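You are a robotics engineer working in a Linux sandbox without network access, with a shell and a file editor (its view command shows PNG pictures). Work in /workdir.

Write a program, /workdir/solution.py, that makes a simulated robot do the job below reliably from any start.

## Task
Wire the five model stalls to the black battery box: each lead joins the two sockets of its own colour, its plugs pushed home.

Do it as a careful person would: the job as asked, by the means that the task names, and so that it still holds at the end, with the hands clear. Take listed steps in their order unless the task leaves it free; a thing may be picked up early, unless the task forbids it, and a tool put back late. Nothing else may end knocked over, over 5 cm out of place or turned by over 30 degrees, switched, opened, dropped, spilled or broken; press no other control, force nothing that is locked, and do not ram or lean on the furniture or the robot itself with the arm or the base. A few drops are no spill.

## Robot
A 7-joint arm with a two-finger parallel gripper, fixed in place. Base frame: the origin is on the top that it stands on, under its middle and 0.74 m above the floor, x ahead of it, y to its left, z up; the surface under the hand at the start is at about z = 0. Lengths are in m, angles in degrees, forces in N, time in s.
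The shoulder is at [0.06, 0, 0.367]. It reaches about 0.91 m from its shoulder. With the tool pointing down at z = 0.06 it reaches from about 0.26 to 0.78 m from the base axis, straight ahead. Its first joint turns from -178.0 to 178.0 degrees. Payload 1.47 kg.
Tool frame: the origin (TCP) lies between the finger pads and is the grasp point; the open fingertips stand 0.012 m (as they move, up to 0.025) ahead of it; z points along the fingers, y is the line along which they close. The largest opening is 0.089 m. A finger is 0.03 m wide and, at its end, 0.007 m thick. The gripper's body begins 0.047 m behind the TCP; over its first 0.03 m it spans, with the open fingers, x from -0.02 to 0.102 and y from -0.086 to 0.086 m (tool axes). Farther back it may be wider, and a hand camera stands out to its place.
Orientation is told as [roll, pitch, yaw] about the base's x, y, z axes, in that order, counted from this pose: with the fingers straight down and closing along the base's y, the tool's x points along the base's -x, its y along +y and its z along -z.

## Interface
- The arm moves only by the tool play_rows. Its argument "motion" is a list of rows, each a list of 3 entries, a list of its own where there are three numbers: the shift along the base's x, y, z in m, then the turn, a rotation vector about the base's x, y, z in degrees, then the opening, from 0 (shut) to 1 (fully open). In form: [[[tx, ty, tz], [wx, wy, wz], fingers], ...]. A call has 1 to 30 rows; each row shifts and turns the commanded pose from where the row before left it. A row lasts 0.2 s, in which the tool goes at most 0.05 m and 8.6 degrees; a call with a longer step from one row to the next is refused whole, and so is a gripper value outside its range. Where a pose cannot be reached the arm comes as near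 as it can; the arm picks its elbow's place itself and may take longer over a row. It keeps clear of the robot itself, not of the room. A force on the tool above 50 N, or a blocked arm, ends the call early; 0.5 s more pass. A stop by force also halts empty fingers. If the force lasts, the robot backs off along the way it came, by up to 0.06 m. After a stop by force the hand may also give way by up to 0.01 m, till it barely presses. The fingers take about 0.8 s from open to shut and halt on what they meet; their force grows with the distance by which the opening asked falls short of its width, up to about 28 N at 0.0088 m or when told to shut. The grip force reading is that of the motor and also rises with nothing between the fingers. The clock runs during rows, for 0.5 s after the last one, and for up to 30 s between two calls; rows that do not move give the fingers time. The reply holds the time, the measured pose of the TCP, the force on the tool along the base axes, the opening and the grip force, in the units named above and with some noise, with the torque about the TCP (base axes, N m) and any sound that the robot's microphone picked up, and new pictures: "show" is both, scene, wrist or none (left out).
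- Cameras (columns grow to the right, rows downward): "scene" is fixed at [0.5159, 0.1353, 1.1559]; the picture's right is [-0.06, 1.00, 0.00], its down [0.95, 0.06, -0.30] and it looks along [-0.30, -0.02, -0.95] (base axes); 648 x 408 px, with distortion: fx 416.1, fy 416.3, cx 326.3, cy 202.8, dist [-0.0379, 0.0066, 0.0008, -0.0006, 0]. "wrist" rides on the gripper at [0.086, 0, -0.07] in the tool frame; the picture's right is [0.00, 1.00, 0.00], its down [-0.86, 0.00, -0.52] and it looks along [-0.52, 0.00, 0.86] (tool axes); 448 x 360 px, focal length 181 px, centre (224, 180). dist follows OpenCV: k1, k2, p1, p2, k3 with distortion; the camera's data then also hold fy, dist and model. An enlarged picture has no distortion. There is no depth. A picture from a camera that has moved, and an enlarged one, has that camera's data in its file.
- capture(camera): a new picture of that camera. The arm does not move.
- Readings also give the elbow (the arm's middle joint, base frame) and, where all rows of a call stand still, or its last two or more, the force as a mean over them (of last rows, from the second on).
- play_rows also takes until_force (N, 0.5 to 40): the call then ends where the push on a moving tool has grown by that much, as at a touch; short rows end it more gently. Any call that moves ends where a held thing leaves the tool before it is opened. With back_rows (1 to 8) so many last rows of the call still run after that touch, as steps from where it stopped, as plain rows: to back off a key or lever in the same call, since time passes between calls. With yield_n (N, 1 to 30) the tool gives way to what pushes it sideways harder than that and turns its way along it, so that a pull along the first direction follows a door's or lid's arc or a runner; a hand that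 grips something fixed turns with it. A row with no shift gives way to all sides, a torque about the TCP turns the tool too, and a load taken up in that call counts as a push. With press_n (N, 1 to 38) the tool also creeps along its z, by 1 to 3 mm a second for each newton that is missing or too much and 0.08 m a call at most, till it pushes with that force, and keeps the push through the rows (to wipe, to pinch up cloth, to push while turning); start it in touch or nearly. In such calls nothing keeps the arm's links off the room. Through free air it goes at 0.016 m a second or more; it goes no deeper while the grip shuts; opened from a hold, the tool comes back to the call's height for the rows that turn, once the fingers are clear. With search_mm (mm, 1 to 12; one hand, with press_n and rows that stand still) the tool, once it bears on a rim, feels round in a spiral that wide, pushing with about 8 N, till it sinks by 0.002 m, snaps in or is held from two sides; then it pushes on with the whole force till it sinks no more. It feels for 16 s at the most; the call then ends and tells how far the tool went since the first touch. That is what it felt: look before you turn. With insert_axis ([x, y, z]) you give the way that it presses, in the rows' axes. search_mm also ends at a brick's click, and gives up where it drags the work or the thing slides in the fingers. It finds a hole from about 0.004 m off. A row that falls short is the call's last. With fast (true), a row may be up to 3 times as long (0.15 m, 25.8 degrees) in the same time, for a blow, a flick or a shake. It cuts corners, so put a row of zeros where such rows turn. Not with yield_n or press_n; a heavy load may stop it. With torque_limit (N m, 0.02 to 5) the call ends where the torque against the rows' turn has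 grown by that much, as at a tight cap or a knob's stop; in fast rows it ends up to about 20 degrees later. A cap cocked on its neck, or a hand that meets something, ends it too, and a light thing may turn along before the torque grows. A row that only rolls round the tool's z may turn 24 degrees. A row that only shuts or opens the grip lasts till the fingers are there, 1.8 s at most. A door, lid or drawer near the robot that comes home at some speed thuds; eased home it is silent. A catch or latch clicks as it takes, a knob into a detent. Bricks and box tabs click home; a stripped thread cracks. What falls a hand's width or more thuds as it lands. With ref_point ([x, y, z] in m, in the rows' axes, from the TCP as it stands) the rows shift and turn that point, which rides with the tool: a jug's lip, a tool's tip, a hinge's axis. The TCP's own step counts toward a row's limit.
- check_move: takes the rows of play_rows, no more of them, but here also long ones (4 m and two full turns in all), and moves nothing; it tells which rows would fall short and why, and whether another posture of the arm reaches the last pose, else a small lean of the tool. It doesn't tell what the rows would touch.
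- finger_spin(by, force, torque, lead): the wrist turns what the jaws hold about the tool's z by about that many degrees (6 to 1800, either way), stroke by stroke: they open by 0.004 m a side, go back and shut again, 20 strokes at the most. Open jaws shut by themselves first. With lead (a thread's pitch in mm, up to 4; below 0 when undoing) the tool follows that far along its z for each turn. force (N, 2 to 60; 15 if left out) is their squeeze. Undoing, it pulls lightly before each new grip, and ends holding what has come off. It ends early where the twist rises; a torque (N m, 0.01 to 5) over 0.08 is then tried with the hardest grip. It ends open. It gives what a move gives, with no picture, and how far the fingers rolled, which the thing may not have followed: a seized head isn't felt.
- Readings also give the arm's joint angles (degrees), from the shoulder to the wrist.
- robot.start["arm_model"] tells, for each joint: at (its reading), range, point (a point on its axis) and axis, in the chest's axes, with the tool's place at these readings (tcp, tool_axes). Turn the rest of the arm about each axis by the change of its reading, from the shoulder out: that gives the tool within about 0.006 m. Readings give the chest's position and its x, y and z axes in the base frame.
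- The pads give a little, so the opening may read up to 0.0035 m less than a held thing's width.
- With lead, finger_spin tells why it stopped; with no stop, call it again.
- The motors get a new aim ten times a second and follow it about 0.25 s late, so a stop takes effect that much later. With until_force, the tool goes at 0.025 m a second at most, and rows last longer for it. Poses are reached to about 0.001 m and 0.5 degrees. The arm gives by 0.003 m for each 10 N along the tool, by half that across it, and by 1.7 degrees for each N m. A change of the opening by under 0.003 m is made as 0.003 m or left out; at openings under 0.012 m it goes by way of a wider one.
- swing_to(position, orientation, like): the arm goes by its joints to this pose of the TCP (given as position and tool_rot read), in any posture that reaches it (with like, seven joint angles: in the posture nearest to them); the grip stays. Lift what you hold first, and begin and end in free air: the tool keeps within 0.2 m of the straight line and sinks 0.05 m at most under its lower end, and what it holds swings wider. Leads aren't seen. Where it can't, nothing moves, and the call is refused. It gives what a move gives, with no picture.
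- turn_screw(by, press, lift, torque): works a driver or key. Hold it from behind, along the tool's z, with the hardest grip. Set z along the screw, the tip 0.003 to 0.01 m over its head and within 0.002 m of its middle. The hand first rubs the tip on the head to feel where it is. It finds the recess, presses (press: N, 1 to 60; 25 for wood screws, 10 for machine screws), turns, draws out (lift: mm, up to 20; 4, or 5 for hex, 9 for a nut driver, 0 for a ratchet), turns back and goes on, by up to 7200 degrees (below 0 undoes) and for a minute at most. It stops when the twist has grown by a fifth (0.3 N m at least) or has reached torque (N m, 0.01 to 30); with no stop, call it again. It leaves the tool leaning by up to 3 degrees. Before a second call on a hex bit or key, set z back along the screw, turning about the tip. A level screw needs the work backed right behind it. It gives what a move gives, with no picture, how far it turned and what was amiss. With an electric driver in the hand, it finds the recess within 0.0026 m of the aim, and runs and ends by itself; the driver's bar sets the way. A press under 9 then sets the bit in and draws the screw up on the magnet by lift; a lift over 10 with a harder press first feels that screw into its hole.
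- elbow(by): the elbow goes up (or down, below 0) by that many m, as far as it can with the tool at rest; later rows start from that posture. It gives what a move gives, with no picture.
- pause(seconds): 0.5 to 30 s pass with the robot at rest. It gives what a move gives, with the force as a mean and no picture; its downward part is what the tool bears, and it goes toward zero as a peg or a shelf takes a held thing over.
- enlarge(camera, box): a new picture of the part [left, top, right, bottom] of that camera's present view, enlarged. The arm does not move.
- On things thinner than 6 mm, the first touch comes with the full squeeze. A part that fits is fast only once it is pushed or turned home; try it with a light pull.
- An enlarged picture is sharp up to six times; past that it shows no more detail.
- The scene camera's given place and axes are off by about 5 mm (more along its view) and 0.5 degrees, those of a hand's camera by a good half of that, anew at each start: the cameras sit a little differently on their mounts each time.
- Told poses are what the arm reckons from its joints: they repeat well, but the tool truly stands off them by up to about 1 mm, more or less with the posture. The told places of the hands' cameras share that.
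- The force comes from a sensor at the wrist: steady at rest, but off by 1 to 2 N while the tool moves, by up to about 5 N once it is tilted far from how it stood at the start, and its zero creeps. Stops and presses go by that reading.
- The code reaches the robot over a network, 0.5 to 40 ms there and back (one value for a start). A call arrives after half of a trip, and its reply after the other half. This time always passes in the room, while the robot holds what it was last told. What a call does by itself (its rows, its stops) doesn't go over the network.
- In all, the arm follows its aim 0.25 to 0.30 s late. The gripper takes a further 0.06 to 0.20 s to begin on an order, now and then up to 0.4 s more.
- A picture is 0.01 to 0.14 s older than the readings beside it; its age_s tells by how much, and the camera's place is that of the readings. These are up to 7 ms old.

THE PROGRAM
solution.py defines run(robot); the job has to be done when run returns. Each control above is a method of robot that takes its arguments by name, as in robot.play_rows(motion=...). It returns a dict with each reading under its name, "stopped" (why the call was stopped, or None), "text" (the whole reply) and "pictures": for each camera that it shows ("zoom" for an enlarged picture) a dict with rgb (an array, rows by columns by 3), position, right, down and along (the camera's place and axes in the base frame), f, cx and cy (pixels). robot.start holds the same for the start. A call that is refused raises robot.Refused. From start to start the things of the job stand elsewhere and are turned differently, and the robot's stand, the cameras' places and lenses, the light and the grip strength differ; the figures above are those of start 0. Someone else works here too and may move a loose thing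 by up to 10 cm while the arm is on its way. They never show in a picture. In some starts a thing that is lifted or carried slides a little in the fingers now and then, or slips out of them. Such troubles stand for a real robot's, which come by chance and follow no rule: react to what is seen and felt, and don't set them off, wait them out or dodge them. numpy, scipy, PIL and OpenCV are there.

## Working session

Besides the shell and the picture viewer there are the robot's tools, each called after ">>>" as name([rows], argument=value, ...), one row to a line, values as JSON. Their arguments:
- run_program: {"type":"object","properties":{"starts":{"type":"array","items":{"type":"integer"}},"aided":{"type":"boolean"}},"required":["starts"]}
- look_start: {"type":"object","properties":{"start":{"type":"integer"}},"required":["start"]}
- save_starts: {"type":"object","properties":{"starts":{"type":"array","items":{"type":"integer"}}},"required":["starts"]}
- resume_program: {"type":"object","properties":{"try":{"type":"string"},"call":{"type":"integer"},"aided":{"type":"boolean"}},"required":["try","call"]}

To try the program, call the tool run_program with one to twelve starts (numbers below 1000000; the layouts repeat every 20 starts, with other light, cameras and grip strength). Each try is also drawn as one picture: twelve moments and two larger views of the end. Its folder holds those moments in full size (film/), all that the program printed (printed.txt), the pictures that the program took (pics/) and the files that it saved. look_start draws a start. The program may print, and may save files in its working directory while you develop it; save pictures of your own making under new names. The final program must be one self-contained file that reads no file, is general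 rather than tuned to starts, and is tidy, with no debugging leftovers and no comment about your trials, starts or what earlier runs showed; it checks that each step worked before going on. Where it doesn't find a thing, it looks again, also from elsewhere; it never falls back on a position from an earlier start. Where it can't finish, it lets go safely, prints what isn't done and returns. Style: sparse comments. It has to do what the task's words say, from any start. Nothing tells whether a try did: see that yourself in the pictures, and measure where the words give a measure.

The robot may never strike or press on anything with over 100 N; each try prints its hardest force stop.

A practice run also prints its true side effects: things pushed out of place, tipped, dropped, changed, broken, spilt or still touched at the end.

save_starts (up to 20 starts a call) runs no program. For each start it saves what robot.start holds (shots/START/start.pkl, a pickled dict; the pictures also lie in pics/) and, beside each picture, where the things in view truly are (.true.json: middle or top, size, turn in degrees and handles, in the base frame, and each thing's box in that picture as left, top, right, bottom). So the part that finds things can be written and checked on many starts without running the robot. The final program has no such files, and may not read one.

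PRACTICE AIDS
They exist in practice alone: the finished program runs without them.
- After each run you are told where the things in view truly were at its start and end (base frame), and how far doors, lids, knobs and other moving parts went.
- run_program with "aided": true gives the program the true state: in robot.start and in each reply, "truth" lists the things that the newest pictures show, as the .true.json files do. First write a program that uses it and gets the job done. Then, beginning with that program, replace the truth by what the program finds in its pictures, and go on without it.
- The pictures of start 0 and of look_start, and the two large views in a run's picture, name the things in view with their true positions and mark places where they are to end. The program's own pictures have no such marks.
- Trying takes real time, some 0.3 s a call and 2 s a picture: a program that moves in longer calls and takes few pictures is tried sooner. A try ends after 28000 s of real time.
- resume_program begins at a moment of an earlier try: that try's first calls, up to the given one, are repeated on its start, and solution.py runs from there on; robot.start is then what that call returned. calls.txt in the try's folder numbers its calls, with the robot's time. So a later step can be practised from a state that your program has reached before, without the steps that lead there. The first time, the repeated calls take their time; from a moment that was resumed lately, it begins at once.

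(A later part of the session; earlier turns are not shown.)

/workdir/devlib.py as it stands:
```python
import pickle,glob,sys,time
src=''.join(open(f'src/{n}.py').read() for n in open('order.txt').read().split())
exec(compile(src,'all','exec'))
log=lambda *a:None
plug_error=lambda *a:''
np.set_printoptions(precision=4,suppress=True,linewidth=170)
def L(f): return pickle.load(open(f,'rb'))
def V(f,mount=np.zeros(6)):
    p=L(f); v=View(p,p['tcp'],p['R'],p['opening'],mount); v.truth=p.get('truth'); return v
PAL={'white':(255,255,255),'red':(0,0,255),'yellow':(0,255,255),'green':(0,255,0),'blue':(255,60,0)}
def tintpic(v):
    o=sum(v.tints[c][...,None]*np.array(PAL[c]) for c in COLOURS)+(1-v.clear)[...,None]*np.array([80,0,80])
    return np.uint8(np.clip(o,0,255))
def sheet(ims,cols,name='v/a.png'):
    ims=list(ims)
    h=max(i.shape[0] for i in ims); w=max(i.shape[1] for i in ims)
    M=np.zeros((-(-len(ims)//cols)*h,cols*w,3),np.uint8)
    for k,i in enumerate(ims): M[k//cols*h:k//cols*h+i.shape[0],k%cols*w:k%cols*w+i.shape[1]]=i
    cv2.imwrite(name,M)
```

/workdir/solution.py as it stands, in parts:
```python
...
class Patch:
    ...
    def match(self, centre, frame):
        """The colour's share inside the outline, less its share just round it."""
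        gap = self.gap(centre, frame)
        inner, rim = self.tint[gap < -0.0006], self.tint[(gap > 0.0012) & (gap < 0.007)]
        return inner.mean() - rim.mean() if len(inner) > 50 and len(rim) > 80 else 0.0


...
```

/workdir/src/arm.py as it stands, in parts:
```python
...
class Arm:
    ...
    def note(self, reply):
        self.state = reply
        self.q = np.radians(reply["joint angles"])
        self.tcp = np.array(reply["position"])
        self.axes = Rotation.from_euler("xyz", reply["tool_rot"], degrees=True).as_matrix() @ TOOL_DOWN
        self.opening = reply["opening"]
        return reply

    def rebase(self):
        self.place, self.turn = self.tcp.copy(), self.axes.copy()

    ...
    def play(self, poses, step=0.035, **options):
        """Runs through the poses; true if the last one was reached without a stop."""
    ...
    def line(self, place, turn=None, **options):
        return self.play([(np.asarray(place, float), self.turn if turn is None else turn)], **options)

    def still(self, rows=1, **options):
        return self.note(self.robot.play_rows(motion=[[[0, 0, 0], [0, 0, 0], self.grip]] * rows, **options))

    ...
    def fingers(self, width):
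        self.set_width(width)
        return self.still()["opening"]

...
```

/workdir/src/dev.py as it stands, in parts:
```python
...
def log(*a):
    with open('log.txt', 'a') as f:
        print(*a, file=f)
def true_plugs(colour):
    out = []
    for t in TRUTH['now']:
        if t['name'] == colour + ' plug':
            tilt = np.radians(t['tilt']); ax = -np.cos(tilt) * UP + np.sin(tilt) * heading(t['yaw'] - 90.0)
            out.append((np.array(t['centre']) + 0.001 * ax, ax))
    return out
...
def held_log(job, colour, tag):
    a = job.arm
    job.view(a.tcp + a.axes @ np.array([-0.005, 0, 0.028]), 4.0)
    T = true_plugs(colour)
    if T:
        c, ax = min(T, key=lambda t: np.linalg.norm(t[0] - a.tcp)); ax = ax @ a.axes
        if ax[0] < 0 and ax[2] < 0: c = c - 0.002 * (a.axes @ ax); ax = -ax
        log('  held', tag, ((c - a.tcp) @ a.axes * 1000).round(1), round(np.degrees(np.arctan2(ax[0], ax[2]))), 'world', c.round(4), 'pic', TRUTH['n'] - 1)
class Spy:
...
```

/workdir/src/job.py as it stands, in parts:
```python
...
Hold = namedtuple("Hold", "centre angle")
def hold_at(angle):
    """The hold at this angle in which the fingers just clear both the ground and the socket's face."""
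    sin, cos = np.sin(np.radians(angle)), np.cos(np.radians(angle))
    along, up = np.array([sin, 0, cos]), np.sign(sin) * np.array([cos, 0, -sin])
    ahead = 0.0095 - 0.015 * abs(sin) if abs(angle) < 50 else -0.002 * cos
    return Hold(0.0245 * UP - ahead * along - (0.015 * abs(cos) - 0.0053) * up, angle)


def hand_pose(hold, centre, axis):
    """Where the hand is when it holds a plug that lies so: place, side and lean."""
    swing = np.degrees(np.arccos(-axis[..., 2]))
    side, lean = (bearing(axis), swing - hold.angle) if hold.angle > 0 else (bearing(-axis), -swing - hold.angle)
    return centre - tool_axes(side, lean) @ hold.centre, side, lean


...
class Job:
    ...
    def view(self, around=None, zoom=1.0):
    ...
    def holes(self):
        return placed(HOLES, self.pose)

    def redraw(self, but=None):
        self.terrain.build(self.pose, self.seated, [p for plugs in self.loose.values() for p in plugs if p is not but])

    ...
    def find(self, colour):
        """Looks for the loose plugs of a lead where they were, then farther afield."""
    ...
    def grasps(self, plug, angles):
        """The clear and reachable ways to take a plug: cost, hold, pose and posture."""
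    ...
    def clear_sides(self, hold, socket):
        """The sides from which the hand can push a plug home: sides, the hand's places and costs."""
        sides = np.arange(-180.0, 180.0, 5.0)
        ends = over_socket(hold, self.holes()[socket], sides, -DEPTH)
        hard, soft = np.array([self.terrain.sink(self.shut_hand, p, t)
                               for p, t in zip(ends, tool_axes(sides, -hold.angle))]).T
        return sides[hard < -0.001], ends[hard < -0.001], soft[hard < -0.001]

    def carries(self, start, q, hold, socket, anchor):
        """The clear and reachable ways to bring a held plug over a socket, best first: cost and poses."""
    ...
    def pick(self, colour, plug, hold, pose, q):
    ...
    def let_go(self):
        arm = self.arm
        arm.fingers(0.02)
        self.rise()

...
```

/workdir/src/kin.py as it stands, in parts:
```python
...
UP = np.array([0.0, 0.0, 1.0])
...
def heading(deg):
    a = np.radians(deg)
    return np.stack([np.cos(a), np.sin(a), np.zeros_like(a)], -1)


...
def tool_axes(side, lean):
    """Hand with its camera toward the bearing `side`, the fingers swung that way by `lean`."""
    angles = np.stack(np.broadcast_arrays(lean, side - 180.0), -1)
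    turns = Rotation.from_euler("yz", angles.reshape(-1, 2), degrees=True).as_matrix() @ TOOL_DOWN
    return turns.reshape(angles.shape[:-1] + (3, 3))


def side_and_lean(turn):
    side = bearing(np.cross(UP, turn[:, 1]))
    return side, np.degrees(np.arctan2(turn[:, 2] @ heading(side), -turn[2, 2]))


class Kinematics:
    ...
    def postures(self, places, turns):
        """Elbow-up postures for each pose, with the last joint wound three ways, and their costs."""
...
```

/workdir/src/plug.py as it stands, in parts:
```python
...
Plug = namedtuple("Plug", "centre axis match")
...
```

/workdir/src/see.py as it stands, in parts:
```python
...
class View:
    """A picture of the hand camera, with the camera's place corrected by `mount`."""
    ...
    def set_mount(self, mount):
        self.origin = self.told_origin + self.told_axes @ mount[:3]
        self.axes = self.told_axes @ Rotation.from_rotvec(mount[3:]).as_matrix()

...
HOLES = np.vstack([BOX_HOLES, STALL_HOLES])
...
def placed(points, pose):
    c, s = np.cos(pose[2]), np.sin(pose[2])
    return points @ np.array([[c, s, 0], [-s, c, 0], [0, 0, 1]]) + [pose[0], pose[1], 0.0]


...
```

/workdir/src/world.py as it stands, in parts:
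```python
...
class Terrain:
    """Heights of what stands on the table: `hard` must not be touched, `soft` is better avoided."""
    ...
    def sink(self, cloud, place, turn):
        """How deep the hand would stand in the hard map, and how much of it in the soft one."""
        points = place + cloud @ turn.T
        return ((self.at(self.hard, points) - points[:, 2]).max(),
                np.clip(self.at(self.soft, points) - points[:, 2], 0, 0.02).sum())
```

View /workdir/runs/011_start4/film.png

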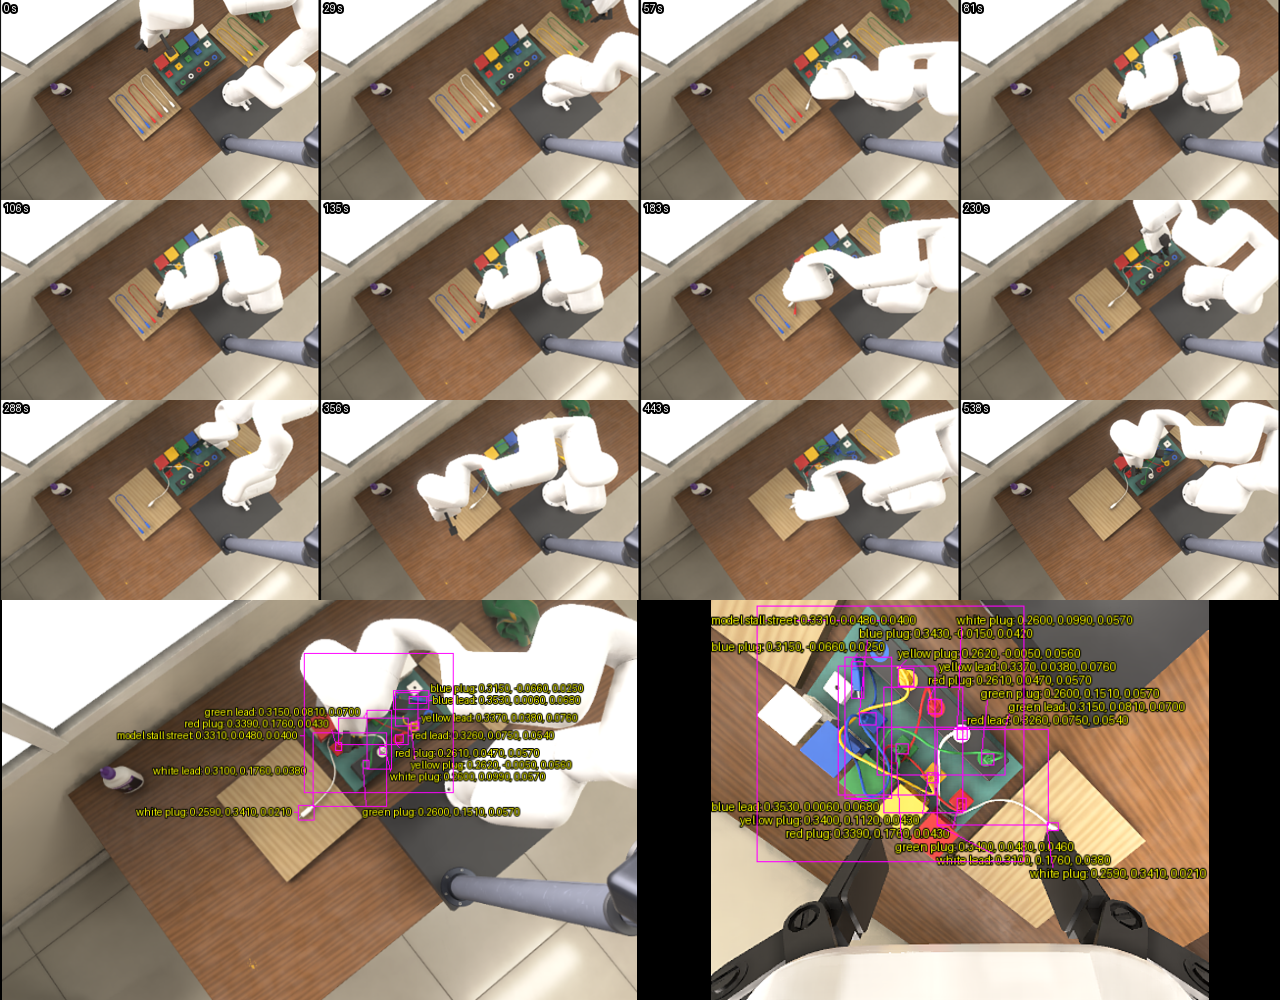

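```bash
cd /workdir && cat > sh.py <<'E'
import sys,pickle,cv2,numpy as np
r=sys.argv[1]; ims=[]
for k in sys.argv[2:]:
    im=pickle.load(open(f'runs/{r}/v{int(k):03d}.pkl','rb'))['rgb'][...,::-1].copy()
    cv2.putText(im,k,(4,18),0,.6,(0,255,255),2); ims.append(im)
cols=3 if len(ims)>4 else 2
h,w=ims[0].shape[:2]; M=np.zeros((-(-len(ims)//cols)*h,cols*w,3),np.uint8)
for k,i in enumerate(ims): M[k//cols*h:k//cols*h+h,k%cols*w:k%cols*w+w]=cv2.resize(i,(w,h))
cv2.imwrite('v/a.png',M)
E
python3 sh.py 011_start4 16 18 19 20 41 42 69 70 72; sed -n 96,122p runs/011_start4/log.txt | cut -c1-170
```

```text
  # 58 play_  80.4 [0.2209, 0.278, 0.0431] [  62   20    1  151   83   13 -144] 0.012 [1.2, -0.1, -0.6]  
  # pic 19
  held gripped [ 2.3 -0.1 24.5] 75 world [0.2159 0.285  0.02  ] pic 19
shifts [(array([0.231, 0.28 , 0.02 ]), 154, 30, 2.2), (array([0.261, 0.34 , 0.02 ]), 154, 30, 2.2)]
  # 61 play_  85.5 [0.2371, 0.2775, 0.0526] [  59   19   -3  150   50   21 -148] 0.012 [0.5, -0.1, -0.5]  
  # 62 play_ {'until_force': 2.5} 87.4 [0.2364, 0.2772, 0.0433] [  60   21   -4  149   54   20 -151] 0.012 [0.4, 0.2, 0.4]  stopped in row 7: the force on the tool change
  # 63 play_  88.1 [0.2362, 0.2772, 0.0441] [  60   21   -4  149   54   20 -150] 0.012 [0.5, 0.4, -0.4]  
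  # 64 play_  89.0 [0.2361, 0.2771, 0.044] [  60   21   -4  149   54   20 -151] 0.016 [0.3, 0.4, -0.4]  
  # 65 play_  91.3 [0.2479, 0.2709, 0.042] [  33   43   -5  124   51   70 -170] 0.016 [0.4, 0.2, -0.3]  
  # pic 20
sight [-7. 13. -0.] -32 0.86 err[-0.1  2.2 -0.1]mm 89deg
STUCK the white plug sprang away
  # 67 play_  92.6 [0.2478, 0.2709, 0.042] [  33   43   -5  124   51   70 -170] 0.02 [0.5, 0.5, -0.1]  
  # 68 play_  94.5 [0.2477, 0.271, 0.2499] [  31    9   -6  132   42   88 -151] 0.02 [1.0, 0.4, -0.6]  
===== white 94.5
  # 69 swing  95.8 [0.2917, 0.2637, 0.2694] [  38  -12    3  139   15   63 -133] 0.02 [0.8, 0.2, -0.5]  
  # 70 play_  96.9 [0.2699, 0.1805, 0.2689] [  34  -26   -2  151   12   66 -139] 0.0888 [0.9, 0.3, -0.4]  
  # pic 21
  # 72 play_  99.2 [0.3143, 0.3444, 0.2691] [  41    2    6  125   16   62 -127] 0.0888 [0.9, 0.2, -0.4]  
  # pic 22
plugs white [(array([0.226, 0.29 , 0.022]), 118, 1, 0.92, 'err[ 0.6 -0.1  2. ]mm 90deg')]
grasp 30.0 118 60 0.0086 0.2
grasp 45.0 118 45 -0.0008 0.0
grasp 60.0 118 30 -0.001 0.0
grasp 75.0 118 15 -0.0012 0.0
grasp 90.0 118 0 -0.0013 0.0
grasp 110.0 118 -20 -0.0011 0.0
```

View /workdir/v/a.png

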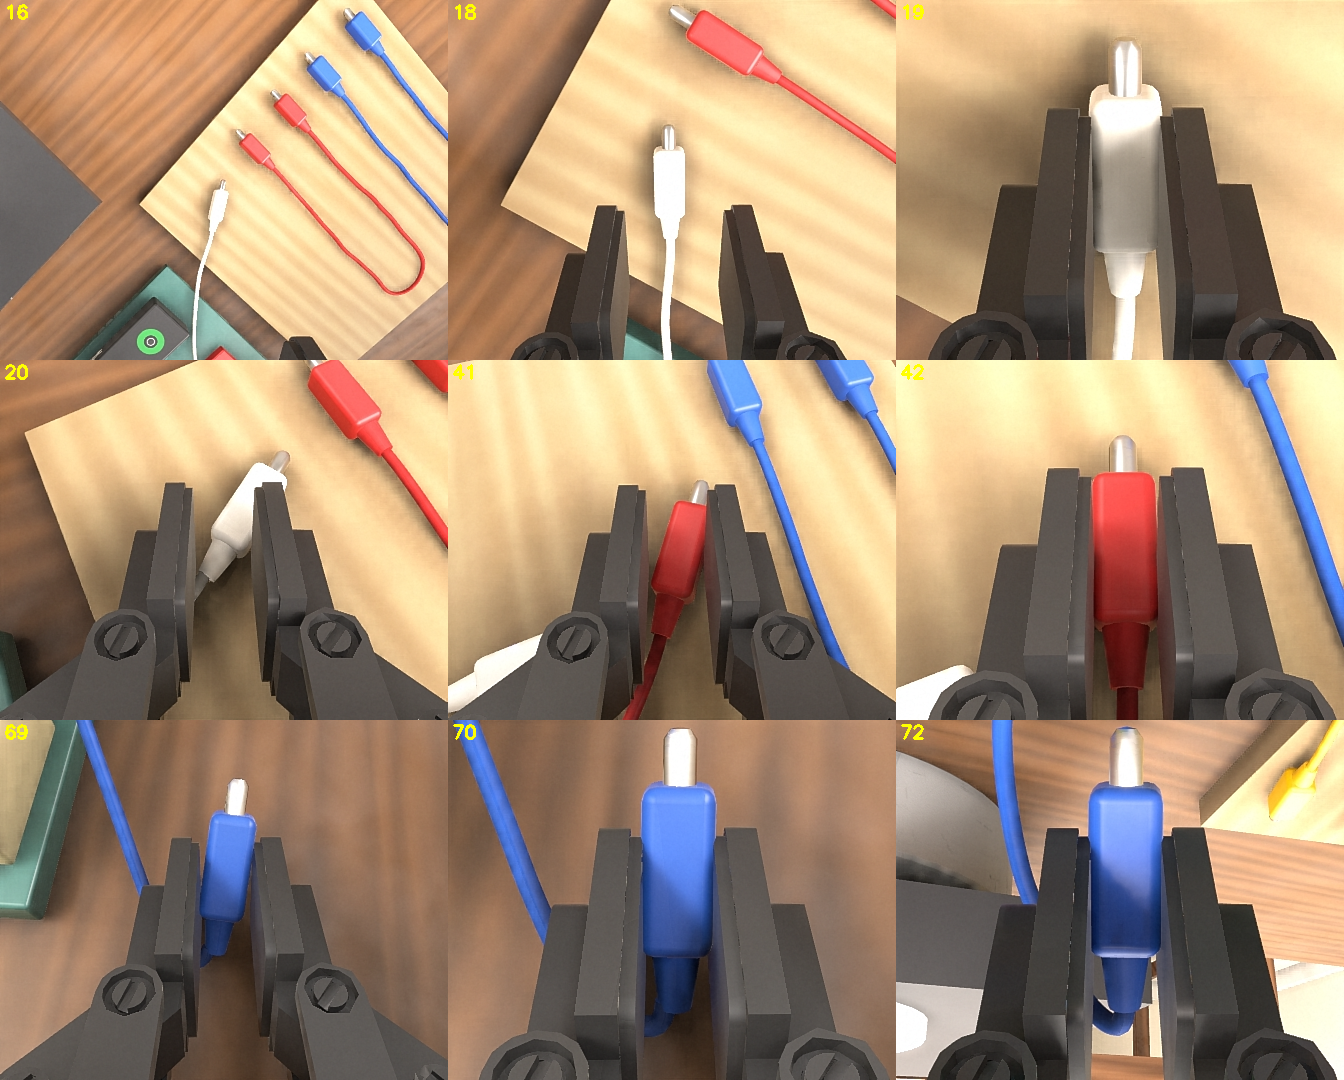

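```bash
cd /workdir && cat > tr.py <<'E'
import sys,pickle,glob,numpy as np
r,name=sys.argv[1],sys.argv[2]
last=None
for f in sorted(glob.glob(f'runs/{r}/v*.pkl')):
    t=pickle.load(open(f,'rb')).get('truth') or []
    cur=[(np.round(x['centre'],4).tolist(),x.get('tilt'),x.get('yaw')) for x in t if x['name']==name]
    if cur and cur!=last: print(f[-7:-4],cur); last=cur
E
python3 tr.py 011_start4 'green plug' | cut -c1-150 | tail -32; python3 tr.py 011_start4 'model stall street' | cut -c1-100; python3 -c "
import pickle;t=pickle.load(open('runs/011_start4/v099.pkl','rb'))['truth'];print([x for x in t if 'green' in x['name']])"
```

```text
000 [([0.172, -0.27, 0.02], 90, -82.0), ([0.177, -0.311, 0.02], 90, -82.0)]
048 [([0.172, -0.269, 0.02], 90, -82.0), ([0.177, -0.311, 0.02], 90, -82.0)]
049 [([0.342, 0.047, 0.1], 0, -5.0), ([0.301, -0.158, 0.02], 88, 76.0)]
050 [([0.342, 0.047, 0.1], 1, -5.0), ([0.301, -0.158, 0.02], 88, 76.0)]
051 [([0.341, 0.049, 0.045], 2, -3.0), ([0.301, -0.158, 0.02], 88, 75.0)]
054 [([0.341, 0.048, 0.045], 2, -3.0), ([0.301, -0.157, 0.022], 85, 78.0)]
055 [([0.341, 0.048, 0.045], 2, -3.0), ([0.25, -0.194, 0.021], 90, 128.0)]
056 [([0.341, 0.048, 0.045], 2, -3.0), ([0.249, -0.196, 0.02], 90, 96.0)]
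057 [([0.341, 0.049, 0.045], 3, -3.0), ([0.259, 0.148, 0.112], 0, 180.0)]
059 [([0.341, 0.049, 0.045], 3, -3.0), ([0.261, 0.151, 0.057], 3, 178.0)]
063 [([0.341, 0.049, 0.045], 3, -3.0), ([0.26, 0.151, 0.057], 3, 178.0)]
065 [([0.34, 0.048, 0.045], 3, -3.0), ([0.26, 0.151, 0.057], 2, 178.0)]
069 [([0.341, 0.048, 0.045], 3, -3.0), ([0.26, 0.151, 0.057], 1, 178.0)]
071 [([0.341, 0.049, 0.045], 3, -3.0), ([0.26, 0.151, 0.057], 1, 178.0)]
073 [([0.34, 0.049, 0.045], 3, -3.0), ([0.26, 0.151, 0.057], 1, 178.0)]
095 [([0.34, 0.049, 0.045], 2, -3.0), ([0.26, 0.151, 0.057], 1, 178.0)]
099 [([0.34, 0.048, 0.046], 2, -3.0), ([0.26, 0.151, 0.057], 1, 178.0)]
000 [([0.332, 0.048, 0.04], 0, -89.0)]
073 [([0.331, 0.048, 0.04], 0, -89.0)]
[{'name': 'green lead', 'centre': [0.315, 0.081, 0.07], 'corners': [[0.242, 0.156, 0.085], [0.357, 0.025, 0.052], [0.387, 0.052, 0.04], [0.243, 0.157, 0.093]], 'top_z': 0.101}, {'name': 'green plug', 'centre': [0.34, 0.048, 0.046], 'size': [0.012, 0.012, 0.048], 'yaw': -3.0, 'tilt': 2, 'foot_top_z': [0.022, 0.069]}, {'name': 'green plug', 'centre': [0.26, 0.151, 0.057], 'size': [0.012, 0.012, 0.048], 'yaw': 178.0, 'tilt': 1, 'foot_top_z': [0.033, 0.08]}]
```

```bash
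cd /workdir && grep -n -A7 'held over' runs/011_start4/log.txt | grep -v '^--' | sed -n '1,8p;25,32p;41,48p' | cut -c1-330; python3 tr.py 011_start4 'white plug' | head -5 | cut -c1-100;  python3 tr.py 011_start4 'blue plug' | cut -c1-100 | head -8;  python3 sh.py 011_start4 49 50 51 52
```

```text
62:  held over [-7.2  0.3 28.1] 31 world [0.261 0.098 0.113] pic 15
63-  # 42 play_  58.5 [0.2536, 0.1173, 0.089] [-22  13  68 162 -59  47 -10] 0.012 [0.7, 0.2, 0.3]  
64-  # 43 play_ {'until_force': 3} 59.9 [0.2524, 0.118, 0.0852] [-21  15  66 161 -60  48  -8] 0.012 [0.0, 0.0, -0.3]  stopped in row 4: the force on the tool changed by as much as was asked; the commanded pos
65-contact [-1.8 -0.4  1. ]
66-  # 44 play_ {'press_n': 20} 63.9 [0.253, 0.1201, 0.0743] [-12  22  59 158 -65  55  -2] 0.012 [1.3, 0.1, 0.9] snap stopped in row 10: it sank and bears again, or is held from two sides; the commanded pose 
67-pressed 20 [-1.2  1.7 -9.9] snap stopped in row 10: it sank and bears again, or is held from 
68-  # 45 play_  65.5 [0.253, 0.1201, 0.0743] [-12  22  59 158 -65  55  -2] 0.02 [1.1, -0.1, 0.3]  
69-  # 46 play_  67.4 [0.2523, 0.1197, 0.25] [ 13 -40  45 160  -3  67 -62] 0.02 [0.6, -0.2, 0.0]  
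309:  held over [-6.6  0.2 28.5] 31 world [0.342 0.047 0.099] pic 50
310-  # 187 play_  257.9 [0.3413, 0.0276, 0.0747] [ 38  16 -44 157  77  42  17] 0.012 [0.8, -0.2, -0.6]  
311-  # 188 play_ {'until_force': 3} 259.1 [0.3399, 0.0278, 0.0715] [ 37  17 -43 157  78  42  16] 0.012 [0.4, 0.0, -0.9]  stopped in row 4: the force on the tool changed by as much as was asked; the commanded pos
312-contact [-0.8 -0.5  1.3]
313-  # 189 play_ {'press_n': 20} 271.7 [0.3402, 0.0275, 0.0605] [ 29  24 -40 153  79  53  10] 0.0125 [0.5, 0.8, 0.8] snap stopped in row 10: it sank and bears again, or is held from two sides; the commanded pose 
314-pressed 20 [-0.5 -0.8 -9.7] snap stopped in row 10: it sank and bears again, or is held from 
315-  # 190 play_  273.2 [0.3402, 0.0271, 0.0603] [ 29  24 -40 153  79  53  10] 0.02 [0.7, -0.3, -0.7]  
316-  # 191 play_  274.9 [0.34, 0.0266, 0.2498] [ 17 -31 -37 160  22  56  66] 0.02 [1.0, -0.5, -0.4]  
401:  held over [-7.2 -0.8 28. ] 31 world [ 0.343 -0.017  0.099] pic 64
402-  # 244 play_  346.0 [0.3406, 0.0046, 0.075] [-11  12  25 157 -71  38 -19] 0.012 [1.3, -0.2, -0.2]  
403-  # 245 play_ {'until_force': 3} 347.3 [0.3401, 0.0048, 0.0708] [-11  14  24 157 -73  38 -18] 0.012 [1.4, 0.0, -1.2]  stopped in row 4: the force on the tool changed by as much as was asked; the commanded pos
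404-contact [-0.1  0.6  0.6]
405-  # 246 play_ {'press_n': 20} 350.9 [0.3395, 0.0059, 0.062] [ -9  17  24 155 -75  40 -13] 0.012 [0.6, 0.4, 0.5] snap stopped in row 10: it sank and bears again, or is held from two sides; the commanded pose 
406-pressed 20 [-0.7  1.7 -8.2] snap stopped in row 10: it sank and bears again, or is held from 
407-  # 247 play_  351.8 [0.3396, 0.006, 0.0622] [ -9  17  24 155 -75  40 -13] 0.02 [1.3, 0.2, 0.6]  
408-  # 248 play_  353.7 [0.3391, 0.0063, 0.2492] [  1 -30  22 160 -25  56 -64] 0.02 [1.5, -0.1, -0.3]  
000 [([0.204, 0.302, 0.02], 90, -87.0), ([0.206, 0.26, 0.02], 90, -87.0)]
013 [([0.204, 0.302, 0.02], 90, -87.0), ([0.206, 0.26, 0.02], 90, -88.0)]
014 [([0.213, 0.286, 0.022], 81, 122.0), ([0.261, 0.098, 0.114], 1, -160.0)]
016 [([0.215, 0.284, 0.02], 90, 91.0), ([0.26, 0.099, 0.057], 1, -160.0)]
019 [([0.216, 0.284, 0.02], 90, -176.0), ([0.26, 0.099, 0.057], 1, -160.0)]
000 [([0.196, 0.462, 0.02], 90, -87.0), ([0.198, 0.42, 0.02], 90, -87.0)]
062 [([0.196, 0.462, 0.02], 90, -87.0), ([0.198, 0.421, 0.02], 90, -87.0)]
063 [([0.316, 0.285, 0.022], 84, 110.0), ([0.343, -0.017, 0.1], 1, -170.0)]
065 [([0.319, 0.283, 0.022], 87, 34.0), ([0.343, -0.015, 0.042], 1, -171.0)]
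068 [([0.319, 0.283, 0.021], 86, 123.0), ([0.343, -0.015, 0.042], 1, -171.0)]
069 [([0.493, -0.101, 0.025], 125, -88.0), ([0.343, -0.015, 0.042], 1, -170.0)]
070 [([0.492, -0.09, 0.022], 125, -89.0), ([0.343, -0.015, 0.042], 1, -170.0)]
071 [([0.278, -0.052, 0.111], 35, 27.0), ([0.343, -0.015, 0.042], 1, -170.0)]
```

View /workdir/v/a.png

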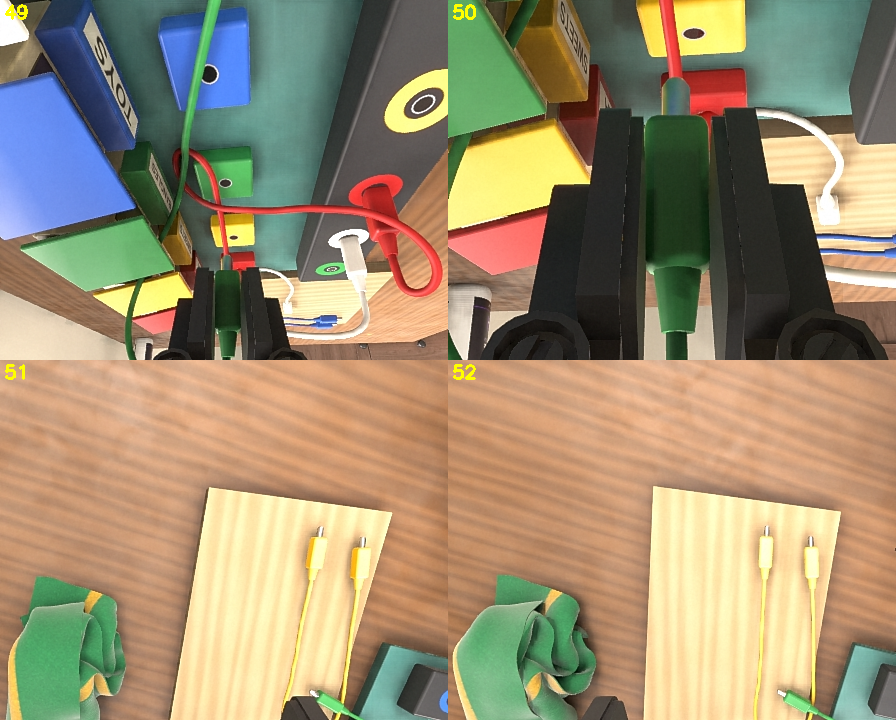

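```bash
cd /workdir && for s in 12 0 4; do ls -l --time-style=full-iso runs/011_start$s/solution.py runs/011_start$s/v000.pkl runs/011_start$s/log.txt | awk '{print $7,$9}'; done; python3 - <<'E'
import re,os
r='runs/011_start4/'; t=0; out=[]
for l in open(r+'log.txt'):
    m=re.match(r'  # \d+ \S+ +(\{.*?\})? *([\d.]+) \[',l)
    if m: t=float(m.group(2))
    m=re.match(r'  # pic (\d+)',l)
    if m: out.append((int(m.group(1)),t,os.path.getmtime(r+f'v{int(m.group(1)):03d}.pkl')))
for a,b in zip(out[::4],out[4::4]): print(a[0],round(b[1]-a[1]),round(b[2]-a[2]),end=' | ')
E
nproc; ps aux --sort=-%cpu | head -5 | cut -c1-150
```

```text
22:45:49.381983010 runs/011_start12/log.txt
22:45:33.543872822 runs/011_start12/solution.py
22:45:36.341022075 runs/011_start12/v000.pkl
22:45:49.305168563 runs/011_start0/log.txt
22:45:33.267200999 runs/011_start0/solution.py
22:45:35.592878920 runs/011_start0/v000.pkl
23:07:31.631182418 runs/011_start4/log.txt
22:45:32.883989901 runs/011_start4/solution.py
22:45:35.724502802 runs/011_start4/v000.pkl
0 11 9 | 4 17 15 | 8 16 15 | 12 25 50 | 16 21 41 | 20 18 22 | 24 24 50 | 28 23 62 | 32 16 32 | 36 24 41 | 40 25 77 | 44 30 55 | 48 30 99 | 52 24 83 | 56 23 74 | 60 18 36 | 64 22 54 | 68 24 109 | 72 29 101 | 76 16 12 | 80 12 10 | 84 16 34 | 88 23 40 | 92 27 79 | 96 24 116 | 2
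USER       PID %CPU %MEM    VSZ   RSS TTY      STAT START   TIME COMMAND
root         1  0.1  0.3  65160 13116 ?        S<Ll 17:47   0:34 /process_api --firecracker-init --addr 0.0.0.0:2024 --max-ws-buffer-size 32768 --bloc
root      3344  0.1  0.0      0     0 ?        I    23:15   0:00 [kdamond.0]
root      2988  0.0  0.0      0     0 ?        I    22:45   0:00 [kworker/1:2-events]
```

```bash
cd /workdir
sed -n 38,48p runs/011_start4/calls.txt; cat build.py; sed -n 56,63p runs/011_start4/log.txt | cut -c1-150
cat > exp3.py <<'E'

def run(robot):
    robot = Spy(robot)
    st = pickle.load(open('/workdir/shots/4/start.pkl','rb'))
    robot.start = dict(st, **{k: v for k, v in robot.start.items() if k != 'pictures'})
    job = Job(robot); arm = job.arm; arm.grip = 0.0
    job.view()
    c, ax = min(true_plugs('white'), key=lambda t: np.linalg.norm(t[0] - arm.tcp))
    hole = placed(HOLES, np.array([0.3322, 0.0486, 0.0175]))[3]
    hole = np.array([0.2605, 0.0993, 0.042])
    tip = c + 0.023 * ax
    log('tip', tip, ax, arm.tcp)
    touch = arm.place + hole - tip
    arm.line(touch + 0.02 * UP); arm.line(touch + 0.003 * UP)
    for k in range(26):
        arm.line(arm.place - 0.001 * UP)
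        r = arm.still(2)
        if k % 3 == 0: job.view(hole + 0.01 * UP, 4.0)
        c, ax = min(true_plugs('white'), key=lambda t: np.linalg.norm(t[0] - arm.tcp))
        log('P', ((arm.place - touch) * 1000).round(1), ((arm.tcp - touch) * 1000).round(1), r['ft_force'], r['moment'], r.get('heard'), c if k % 3 == 0 else '')
        if r['ft_force'][2] > 30: break
    job.view(hole + 0.01 * UP, 4.0)
    arm.fingers(0.02)
    job.view(hole + 0.01 * UP, 4.0)
    log(true_plugs('white'))
E
ls shots | head -30 | tr '\n' ' '; python3 build.py exp3.py
```

```text
38 50.8 s check_move
39 57.1 s play_rows
40 57.1 s enlarge
41 57.2 s enlarge
42 58.5 s play_rows
43 59.9 s play_rows
44 63.9 s play_rows
45 65.5 s play_rows
46 67.4 s play_rows
47 69.0 s swing_to
48 70.1 s play_rows
import sys
final='final' in sys.argv
names=open('order.txt').read().split()
s=''.join(open(f'src/{n}.py').read() for n in names)
if final: s=''.join(l for l in s.splitlines(True) if '# DEV' not in l)
else: s+=open('src/dev.py').read()
for a in sys.argv[1:]:
    if a.endswith('.py'): s+=open(a).read()
open('solution.py','w').write(s); compile(s,'solution.py','exec'); print(len(s.splitlines()),'lines')
  held gripped [-7.7  0.4 28. ] 30 world [0.205 0.26  0.02 ] pic 13
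carries 3 [(110, -72, 1.1, 0.0), (105, -77, 1.1, 0.0)]
  # 39 play_  57.1 [0.2539, 0.117, 0.1338] [ -6 -17  62 167 -15  40 -44] 0.012 [0.6, -0.1, -0.1]  
  # pic 14
track [1, 2, 3, 4, 6, 7] 6 [-0.6156  0.5802  0.4864]
  # pic 15
  held over [-7.2  0.3 28.1] 31 world [0.261 0.098 0.113] pic 15
  # 42 play_  58.5 [0.2536, 0.1173, 0.089] [-22  13  68 162 -59  47 -10] 0.012 [0.7, 0.2, 0.3]  
0 1 10 11 12 13 14 15 16 17 18 19 2 3 4 5 6 7 8 9 1189 lines
```

>>> resume_program(try="011_start4", call=41, aided=true)

```text
start 4: the program ran to its end; ended at 98 s after 58 calls; force stops 0; side effects: none; picture: runs/012_start4/film.png
truly, at the start (base frame, m): red lead middle [0.323, 0.366, 0.016]; red plug middle [0.2, 0.382, 0.02], turned -87.0 degrees; red plug middle [0.202, 0.34, 0.02], turned -87.0 degrees; yellow lead middle [0.284, -0.191, 0.016]; yellow plug middle [0.161, -0.186, 0.02], turned -82.0 degrees; yellow plug middle [0.166, -0.228, 0.02], turned -82.0 degrees; green lead middle [0.295, -0.275, 0.016]; green plug middle [0.172, -0.27, 0.02], turned -82.0 degrees; green plug middle [0.177, -0.311, 0.02], turned -82.0 degrees; blue lead middle [0.319, 0.446, 0.016]; blue plug middle [0.196, 0.462, 0.02], turned -87.0 degrees; blue plug middle [0.198, 0.42, 0.02], turned -87.0 degrees; white lead middle [0.326, 0.286, 0.016]; white plug middle [0.204, 0.302, 0.02], turned -87.0 degrees; white plug middle [0.206, 0.26, 0.02], turned -87.0 degrees; model stall street middle [0.332, 0.048, 0.04], turned -89.0 degrees
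truly, at the end (base frame, m): red lead middle [0.323, 0.366, 0.016]; red plug middle [0.2, 0.382, 0.02], turned -87.0 degrees; red plug middle [0.202, 0.34, 0.02], turned -87.0 degrees; yellow lead middle [0.284, -0.191, 0.016]; yellow plug middle [0.161, -0.186, 0.02], turned -82.0 degrees; yellow plug middle [0.166, -0.228, 0.02], turned -82.0 degrees; green lead middle [0.295, -0.275, 0.016]; green plug middle [0.172, -0.27, 0.02], turned -82.0 degrees; green plug middle [0.177, -0.311, 0.02], turned -82.0 degrees; blue lead middle [0.319, 0.446, 0.016]; blue plug middle [0.196, 0.462, 0.02], turned -87.0 degrees; blue plug middle [0.198, 0.42, 0.02], turned -87.0 degrees; white lead middle [0.306, 0.151, 0.054]; white plug middle [0.212, 0.285, 0.02], turned 149.0 degrees; white plug middle [0.261, 0.099, 0.056], turned -160.0 degrees; model stall street middle [0.332, 0.048, 0.04], turned -89.0 degrees
```

```bash
cd /workdir && grep -v '  # ' runs/012_start4/log.txt | cut -c1-170; python3 sh.py 012_start4 1 2 3 4 5 6 7 8 9
```

```text
tip [0.2609 0.0984 0.09  ] [-0.006   0.0164 -0.9998] [0.254  0.117  0.1339]
P [0. 0. 2.] [-0.8 -0.   2.4] [0.6, 0.0, 0.0] [0.01, 0.1, -0.03] None [0.26  0.099 0.068]
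P [0. 0. 1.] [-0.7 -0.1  1.3] [0.2, 0.0, 0.0] [0.01, 0.05, 0.01] None 
P [0. 0. 0.] [-0.7 -0.2  0.3] [0.6, -0.3, -0.1] [0.05, 0.09, -0.02] None 
P [ 0.  0. -1.] [-0.3  0.3 -0.5] [0.7, 0.2, -0.1] [-0.02, 0.1, -0.04] None [0.26  0.099 0.065]
P [ 0.  0. -2.] [-0.1  0.3 -1.5] [1.6, -0.1, 0.9] [-0.02, 0.01, 0.0] None 
P [ 0.  0. -3.] [-0.   0.4 -2.1] [0.9, 0.0, 1.5] [-0.08, 0.03, -0.02] None 
P [ 0.  0. -4.] [ 0.1  0.5 -2.5] [0.7, -0.1, 2.4] [-0.09, 0.04, -0.03] None [0.261 0.099 0.063]
P [ 0.  0. -5.] [ 0.2  0.5 -3.7] [-0.2, 0.2, 4.2] [-0.1, 0.06, -0.03] None 
P [ 0.  0. -6.] [-0.   0.6 -4.3] [-0.3, -0.1, 5.2] [-0.11, 0.12, -0.07] None 
P [ 0.  0. -7.] [-0.   0.6 -4.8] [-0.4, -0.6, 6.7] [-0.18, 0.08, -0.05] None [0.261 0.099 0.061]
P [ 0.  0. -8.] [-0.   0.6 -5.2] [0.1, 0.4, 7.6] [-0.17, 0.03, -0.02] None 
P [ 0.  0. -9.] [ 0.3  0.8 -5.8] [-0.3, -1.3, 9.7] [-0.2, 0.03, -0.04] None 
P [  0.   0. -10.] [ 0.2  0.7 -6.1] [0.2, -0.5, 11.5] [-0.22, 0.01, -0.03] None [0.26  0.099 0.06 ]
P [  0.   0. -11.] [-0.   0.5 -8.4] [0.6, 0.0, 7.5] [-0.13, 0.07, -0.06] None 
P [  0.   0. -12.] [ 0.2  0.6 -9.4] [0.4, -1.0, 7.6] [-0.14, 0.1, -0.07] None 
P [  0.   0. -13.] [ -0.1   0.5 -10.3] [1.5, -0.1, 8.1] [-0.17, 0.07, -0.04] None [0.261 0.099 0.055]
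P [  0.   0. -14.] [ -0.1   0.5 -10.3] [1.1, -0.5, 11.8] [-0.21, 0.08, -0.05] None 
P [  0.   0. -15.] [ -0.    0.6 -10.4] [0.5, -0.8, 16.3] [-0.26, 0.09, -0.05] None 
P [  0.   0. -16.] [ -0.    0.7 -10.4] [-0.1, -1.0, 20.2] [-0.33, 0.08, -0.09] None [0.261 0.099 0.055]
P [  0.   0. -17.] [ -0.    0.7 -10.5] [-0.7, -1.4, 24.1] [-0.39, 0.05, -0.1] None 
P [  0.   0. -18.] [ -0.    0.8 -10.6] [-1.5, -1.9, 28.0] [-0.47, 0.0, -0.11] None 
P [ -0.    0.8 -10.7] [ -0.    0.8 -10.8] [-1.9, -2.3, 31.6] [-0.57, -0.01, -0.13] None [0.261 0.099 0.055]
[(array([0.2125, 0.2859, 0.02  ]), array([ 0.515 ,  0.8572, -0.    ])), (array([0.261, 0.099, 0.055]), array([-0.,  0., -1.]))]
```

View /workdir/v/a.png

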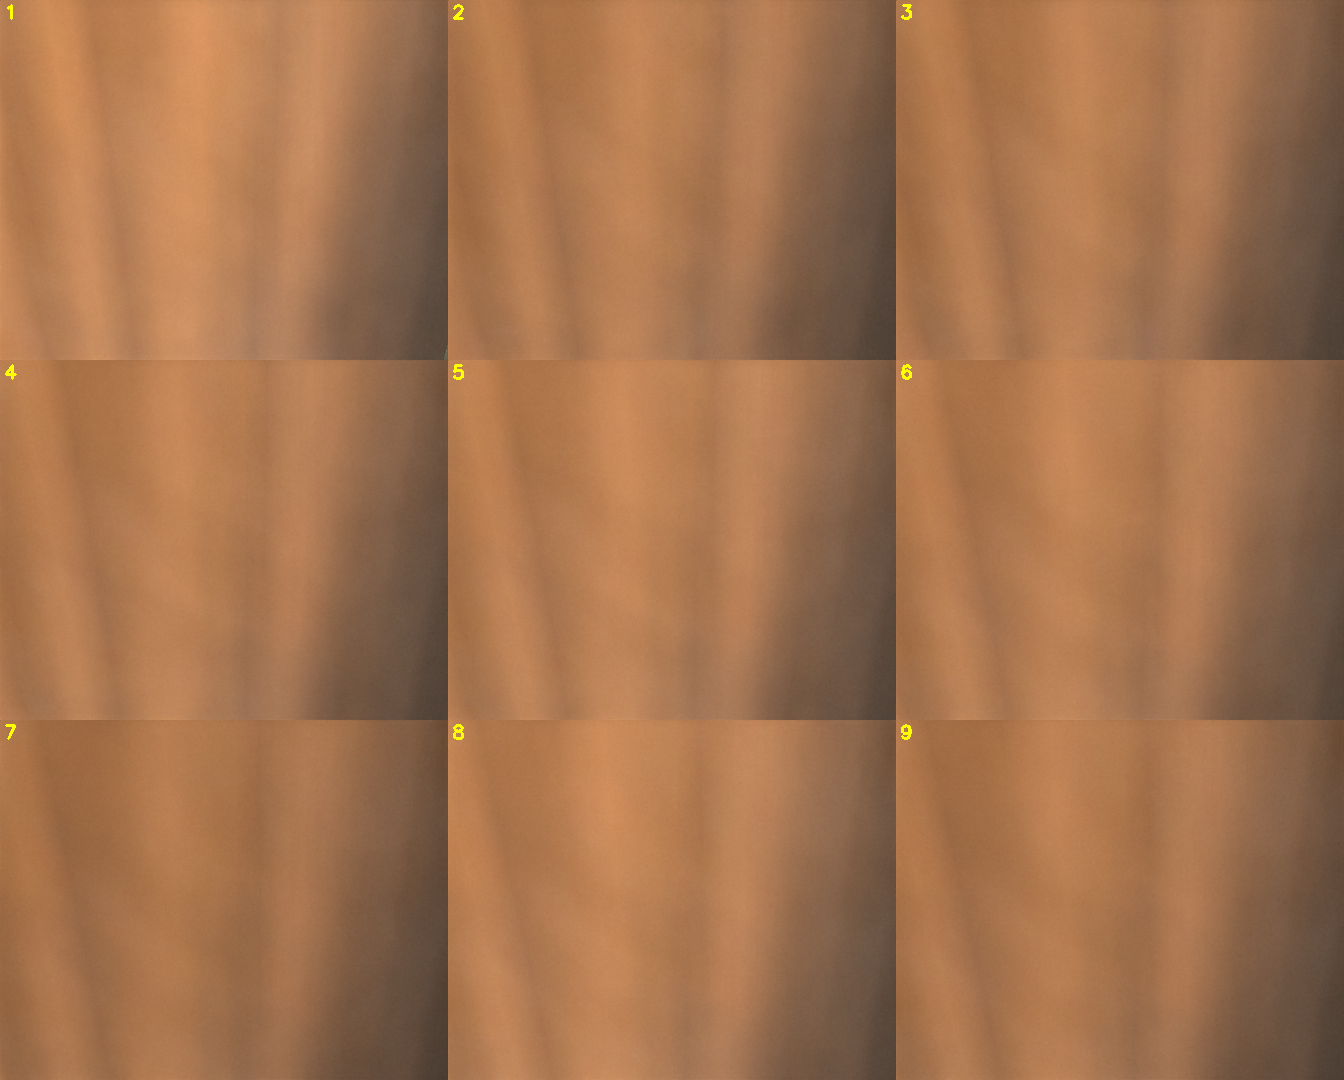

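```bash
cd /workdir && grep snap runs/012_start4/log.txt | cut -c1-150
cat > t9.py <<'E'
import devlib
from devlib import *
class R:
    start=L('shots/4/start.pkl')
r='runs/011_start4/'; vs=[V(r+f'v00{k}.pkl') for k in range(4)]
J=Job(R); J.pose=np.array([0.3325,0.0483,0.0172]); J.terrain=T=Terrain(vs,J.pose)
cases=[('yellow',(0.209,-0.171,0.022),-106,{1},8),('green',(0.302,-0.158,0.02),-103,{1,8,7},4),('white',(0.216,0.284,0.02),124,{1,8,7,4,3},5),
 ('red',(0.231,0.35,0.02),138,{1,8,7,4,3,5,9},2),('blue',(0.319,0.282,0.02),111,{1,8,7,4,3,5,9,2,6},0)]
for c,p,b,seated,s in cases:
    J.seated=seated; J.redraw(); plug=Plug(np.array(p),heading(float(b)),1); an=J.holes()[list(seated)[-1]]+0.04*UP
    print(c)
    for a in (30.,36.,42.,48.,54.,-50.,-60.):
        h=hold_at(a); place,side,lean=hand_pose(h,plug.centre,plug.axis); hard,soft=T.sink(J.open_hand,place,tool_axes(side,lean))
        sides,ends,sf=J.clear_sides(h,s)
        G=J.grasps(plug,[a]); best=[]
        for cost,hold,pose,q in G:
            C=J.carries(pose,q,hold,s,None)
            if C: best.append((round(cost,1),round(C[0][0],1),int(side_and_lean(C[0][1][-1][1])[0])))
        print('  ',a,'hard %.3f'%hard,'nsides',len(sides),'free',(sf<0.5).sum(),best)
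E
python3 t9.py
```

```text
  # 37 play_  82.7 [0.2538, 0.1185, 0.0765] [-15  18  59 160 -64  48  -6] 0.012 [0.4, -1.2, 7.7] snap 
yellow
   30.0 hard 0.008 nsides 22 free 21 []
   36.0 hard -0.003 nsides 18 free 18 [(np.float64(26.9), np.float64(14.6), -95)]
   42.0 hard -0.003 nsides 18 free 18 [(np.float64(25.3), np.float64(12.4), -94)]
   48.0 hard -0.003 nsides 13 free 13 []
   54.0 hard -0.003 nsides 5 free 5 []
   -50.0 hard 0.009 nsides 12 free 11 []
   -60.0 hard -0.003 nsides 7 free 7 []
green
   30.0 hard 0.021 nsides 51 free 45 []
   36.0 hard 0.010 nsides 33 free 28 []
   42.0 hard 0.000 nsides 30 free 27 [(np.float64(0.8), np.float64(1.5), -70)]
   48.0 hard -0.001 nsides 28 free 23 [(np.float64(0.6), np.float64(1.7), -70)]
   54.0 hard -0.001 nsides 23 free 21 [(np.float64(0.7), np.float64(1.8), 40)]
   -50.0 hard -0.001 nsides 42 free 25 [(np.float64(0.7), np.float64(1.8), 155)]
   -60.0 hard -0.001 nsides 21 free 19 [(np.float64(0.9), np.float64(1.8), -140)]
white
   30.0 hard 0.021 nsides 24 free 23 []
   36.0 hard 0.002 nsides 23 free 21 [(np.float64(1.8), np.float64(2.0), 105)]
   42.0 hard -0.001 nsides 20 free 15 [(np.float64(1.7), np.float64(2.1), 105)]
   48.0 hard -0.001 nsides 15 free 14 [(np.float64(1.2), np.float64(2.6), 105)]
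   54.0 hard -0.001 nsides 12 free 12 [(np.float64(0.7), np.float64(3.2), -104)]
   -50.0 hard 0.011 nsides 14 free 14 []
   -60.0 hard -0.001 nsides 10 free 10 [(np.float64(12.4), np.float64(23.2), 34), (np.float64(0.7), np.float64(3.8), 65)]
red
   30.0 hard -0.001 nsides 25 free 4 [(np.float64(0.3), np.float64(1.8), 5)]
   36.0 hard -0.001 nsides 4 free 0 [(np.float64(0.2), np.float64(6.3), 90)]
   42.0 hard -0.001 nsides 1 free 0 [(np.float64(0.2), np.float64(10.7), -90)]
   48.0 hard -0.001 nsides 1 free 0 [(np.float64(0.2), np.float64(10.8), -90)]
   54.0 hard -0.001 nsides 0 free 0 []
   -50.0 hard -0.001 nsides 9 free 0 [(np.float64(0.2), np.float64(4.9), 155)]
   -60.0 hard -0.001 nsides 1 free 0 [(np.float64(0.2), np.float64(12.5), 90)]
blue
   30.0 hard 0.040 nsides 40 free 30 []
   36.0 hard 0.028 nsides 23 free 23 []
   42.0 hard 0.017 nsides 23 free 16 []
   48.0 hard 0.005 nsides 23 free 14 []
   54.0 hard -0.001 nsides 23 free 14 [(np.float64(1.0), np.float64(2.6), -85)]
   -50.0 hard 0.041 nsides 30 free 14 []
   -60.0 hard 0.020 nsides 18 free 10 []
```

```bash
cd /workdir && grep -n "===== white 67" -B3 runs/011_start4/log.txt | cut -c1-80; cat > exp4.py <<'E'

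def corner_hold(angle, ahead=-0.004):
    sin, cos = np.sin(np.radians(angle)), np.cos(np.radians(angle))
    along, up = np.array([sin, 0, cos]), np.array([cos, 0, -sin])
    return Hold(np.array([-0.015, 0, 0.0245]) - ahead * along + 0.0053 * up, angle)

def run(robot):
    robot = Spy(robot)
    st = pickle.load(open('/workdir/shots/4/start.pkl','rb'))
    now = robot.start; robot.start = st
    job = Job(robot); arm = job.arm; arm.note(now); arm.rebase(); arm.grip = 0.3; robot.last = now
    job.mount = np.array([-0.001, 0.0033, -0.0005, -0.0009, -0.0004, 0.006]); job.wide.set_mount(job.mount)
    job.pose = np.array([0.3325, 0.0483, 0.0172])
    job.sockets = {'white': (3, 5), 'red': (2, 9), 'yellow': (1, 8), 'green': (4, 7), 'blue': (0, 6)}; job.seated = {3}
    vs = []
    for k in range(4):
        p = pickle.load(open(f'/workdir/runs/011_start4/v00{k}.pkl', 'rb')); vs.append(View(p, p['tcp'], p['R'], p['opening'], job.mount))
    job.terrain = Terrain(vs, job.pose); job.redraw()
    job.loose['white'] = [Plug(np.array([0.216, 0.284, 0.02]), heading(124.), 1)]
    for spot, head, gap in (((0.231, 0.28), 154., 0.013), ((0.26, 0.28), 175., 0.013), ((0.26, 0.28), 175., 0.0122), ((0.30, 0.285), 175., 0.0118), ((0.36, 0.30), 60., 0.013), ((0.27, 0.285), 165., 0.0113)):
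        log('=====', spot, head, gap)
        try:
            plug = job.find('white')[0]
            hold = corner_hold(75.)
            place, side, lean = hand_pose(hold, plug.centre, plug.axis)
            q, cost = arm.kin.postures(place[None], tool_axes(side, lean)[None])
            cost[q[:, 0, 6] > 0] += 100
            job.pick('white', plug, hold, (place, side, lean), q[cost[:, 0].argmin(), 0])
            held_log(job, 'white', 'gripped')
            centre, axis = np.array([*spot, 0.02]), heading(head)
            place, side, lean = hand_pose(hold, centre, axis)
            arm.play([(arm.place + 0.03 * UP, arm.turn), (place + 0.03 * UP, tool_axes(side, lean)), (place + 0.004 * UP, tool_axes(side, lean))])
            if not arm.line(arm.place - 0.008 * UP, step=0.002, until_force=2.5): arm.line(arm.place + 0.0005 * UP)
            log('down', (arm.tcp - place) * 1000)
            arm.fingers(gap); arm.still(3); log('gap', arm.opening, arm.state['finger_force'])
            poses = [hand_pose(corner_hold(a), centre + 0.0008 * UP, axis) for a in np.linspace(75, 30, 7)[1:]]
            ok = arm.play([(p, tool_axes(s, l)) for p, s, l in poses]); log('tilt', ok, arm.state['ft_force'], arm.opening)
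            held_log(job, 'white', 'tilted')
            arm.fingers(0.0)
            held_log(job, 'white', 'closed')
            job.loose['white'] = [Plug(centre, axis, 1)]
        except Stuck as e:
            log('STUCK', e)
        job.let_go()
E
python3 build.py exp4.py
```

```text
67-pressed 20 [-1.2  1.7 -9.9] snap stopped in row 10: it sank and bears again, 
68-  # 45 play_  65.5 [0.253, 0.1201, 0.0743] [-12  22  59 158 -65  55  -2] 0.02
69-  # 46 play_  67.4 [0.2523, 0.1197, 0.25] [ 13 -40  45 160  -3  67 -62] 0.02 
70:===== white 67.4
1208 lines
```

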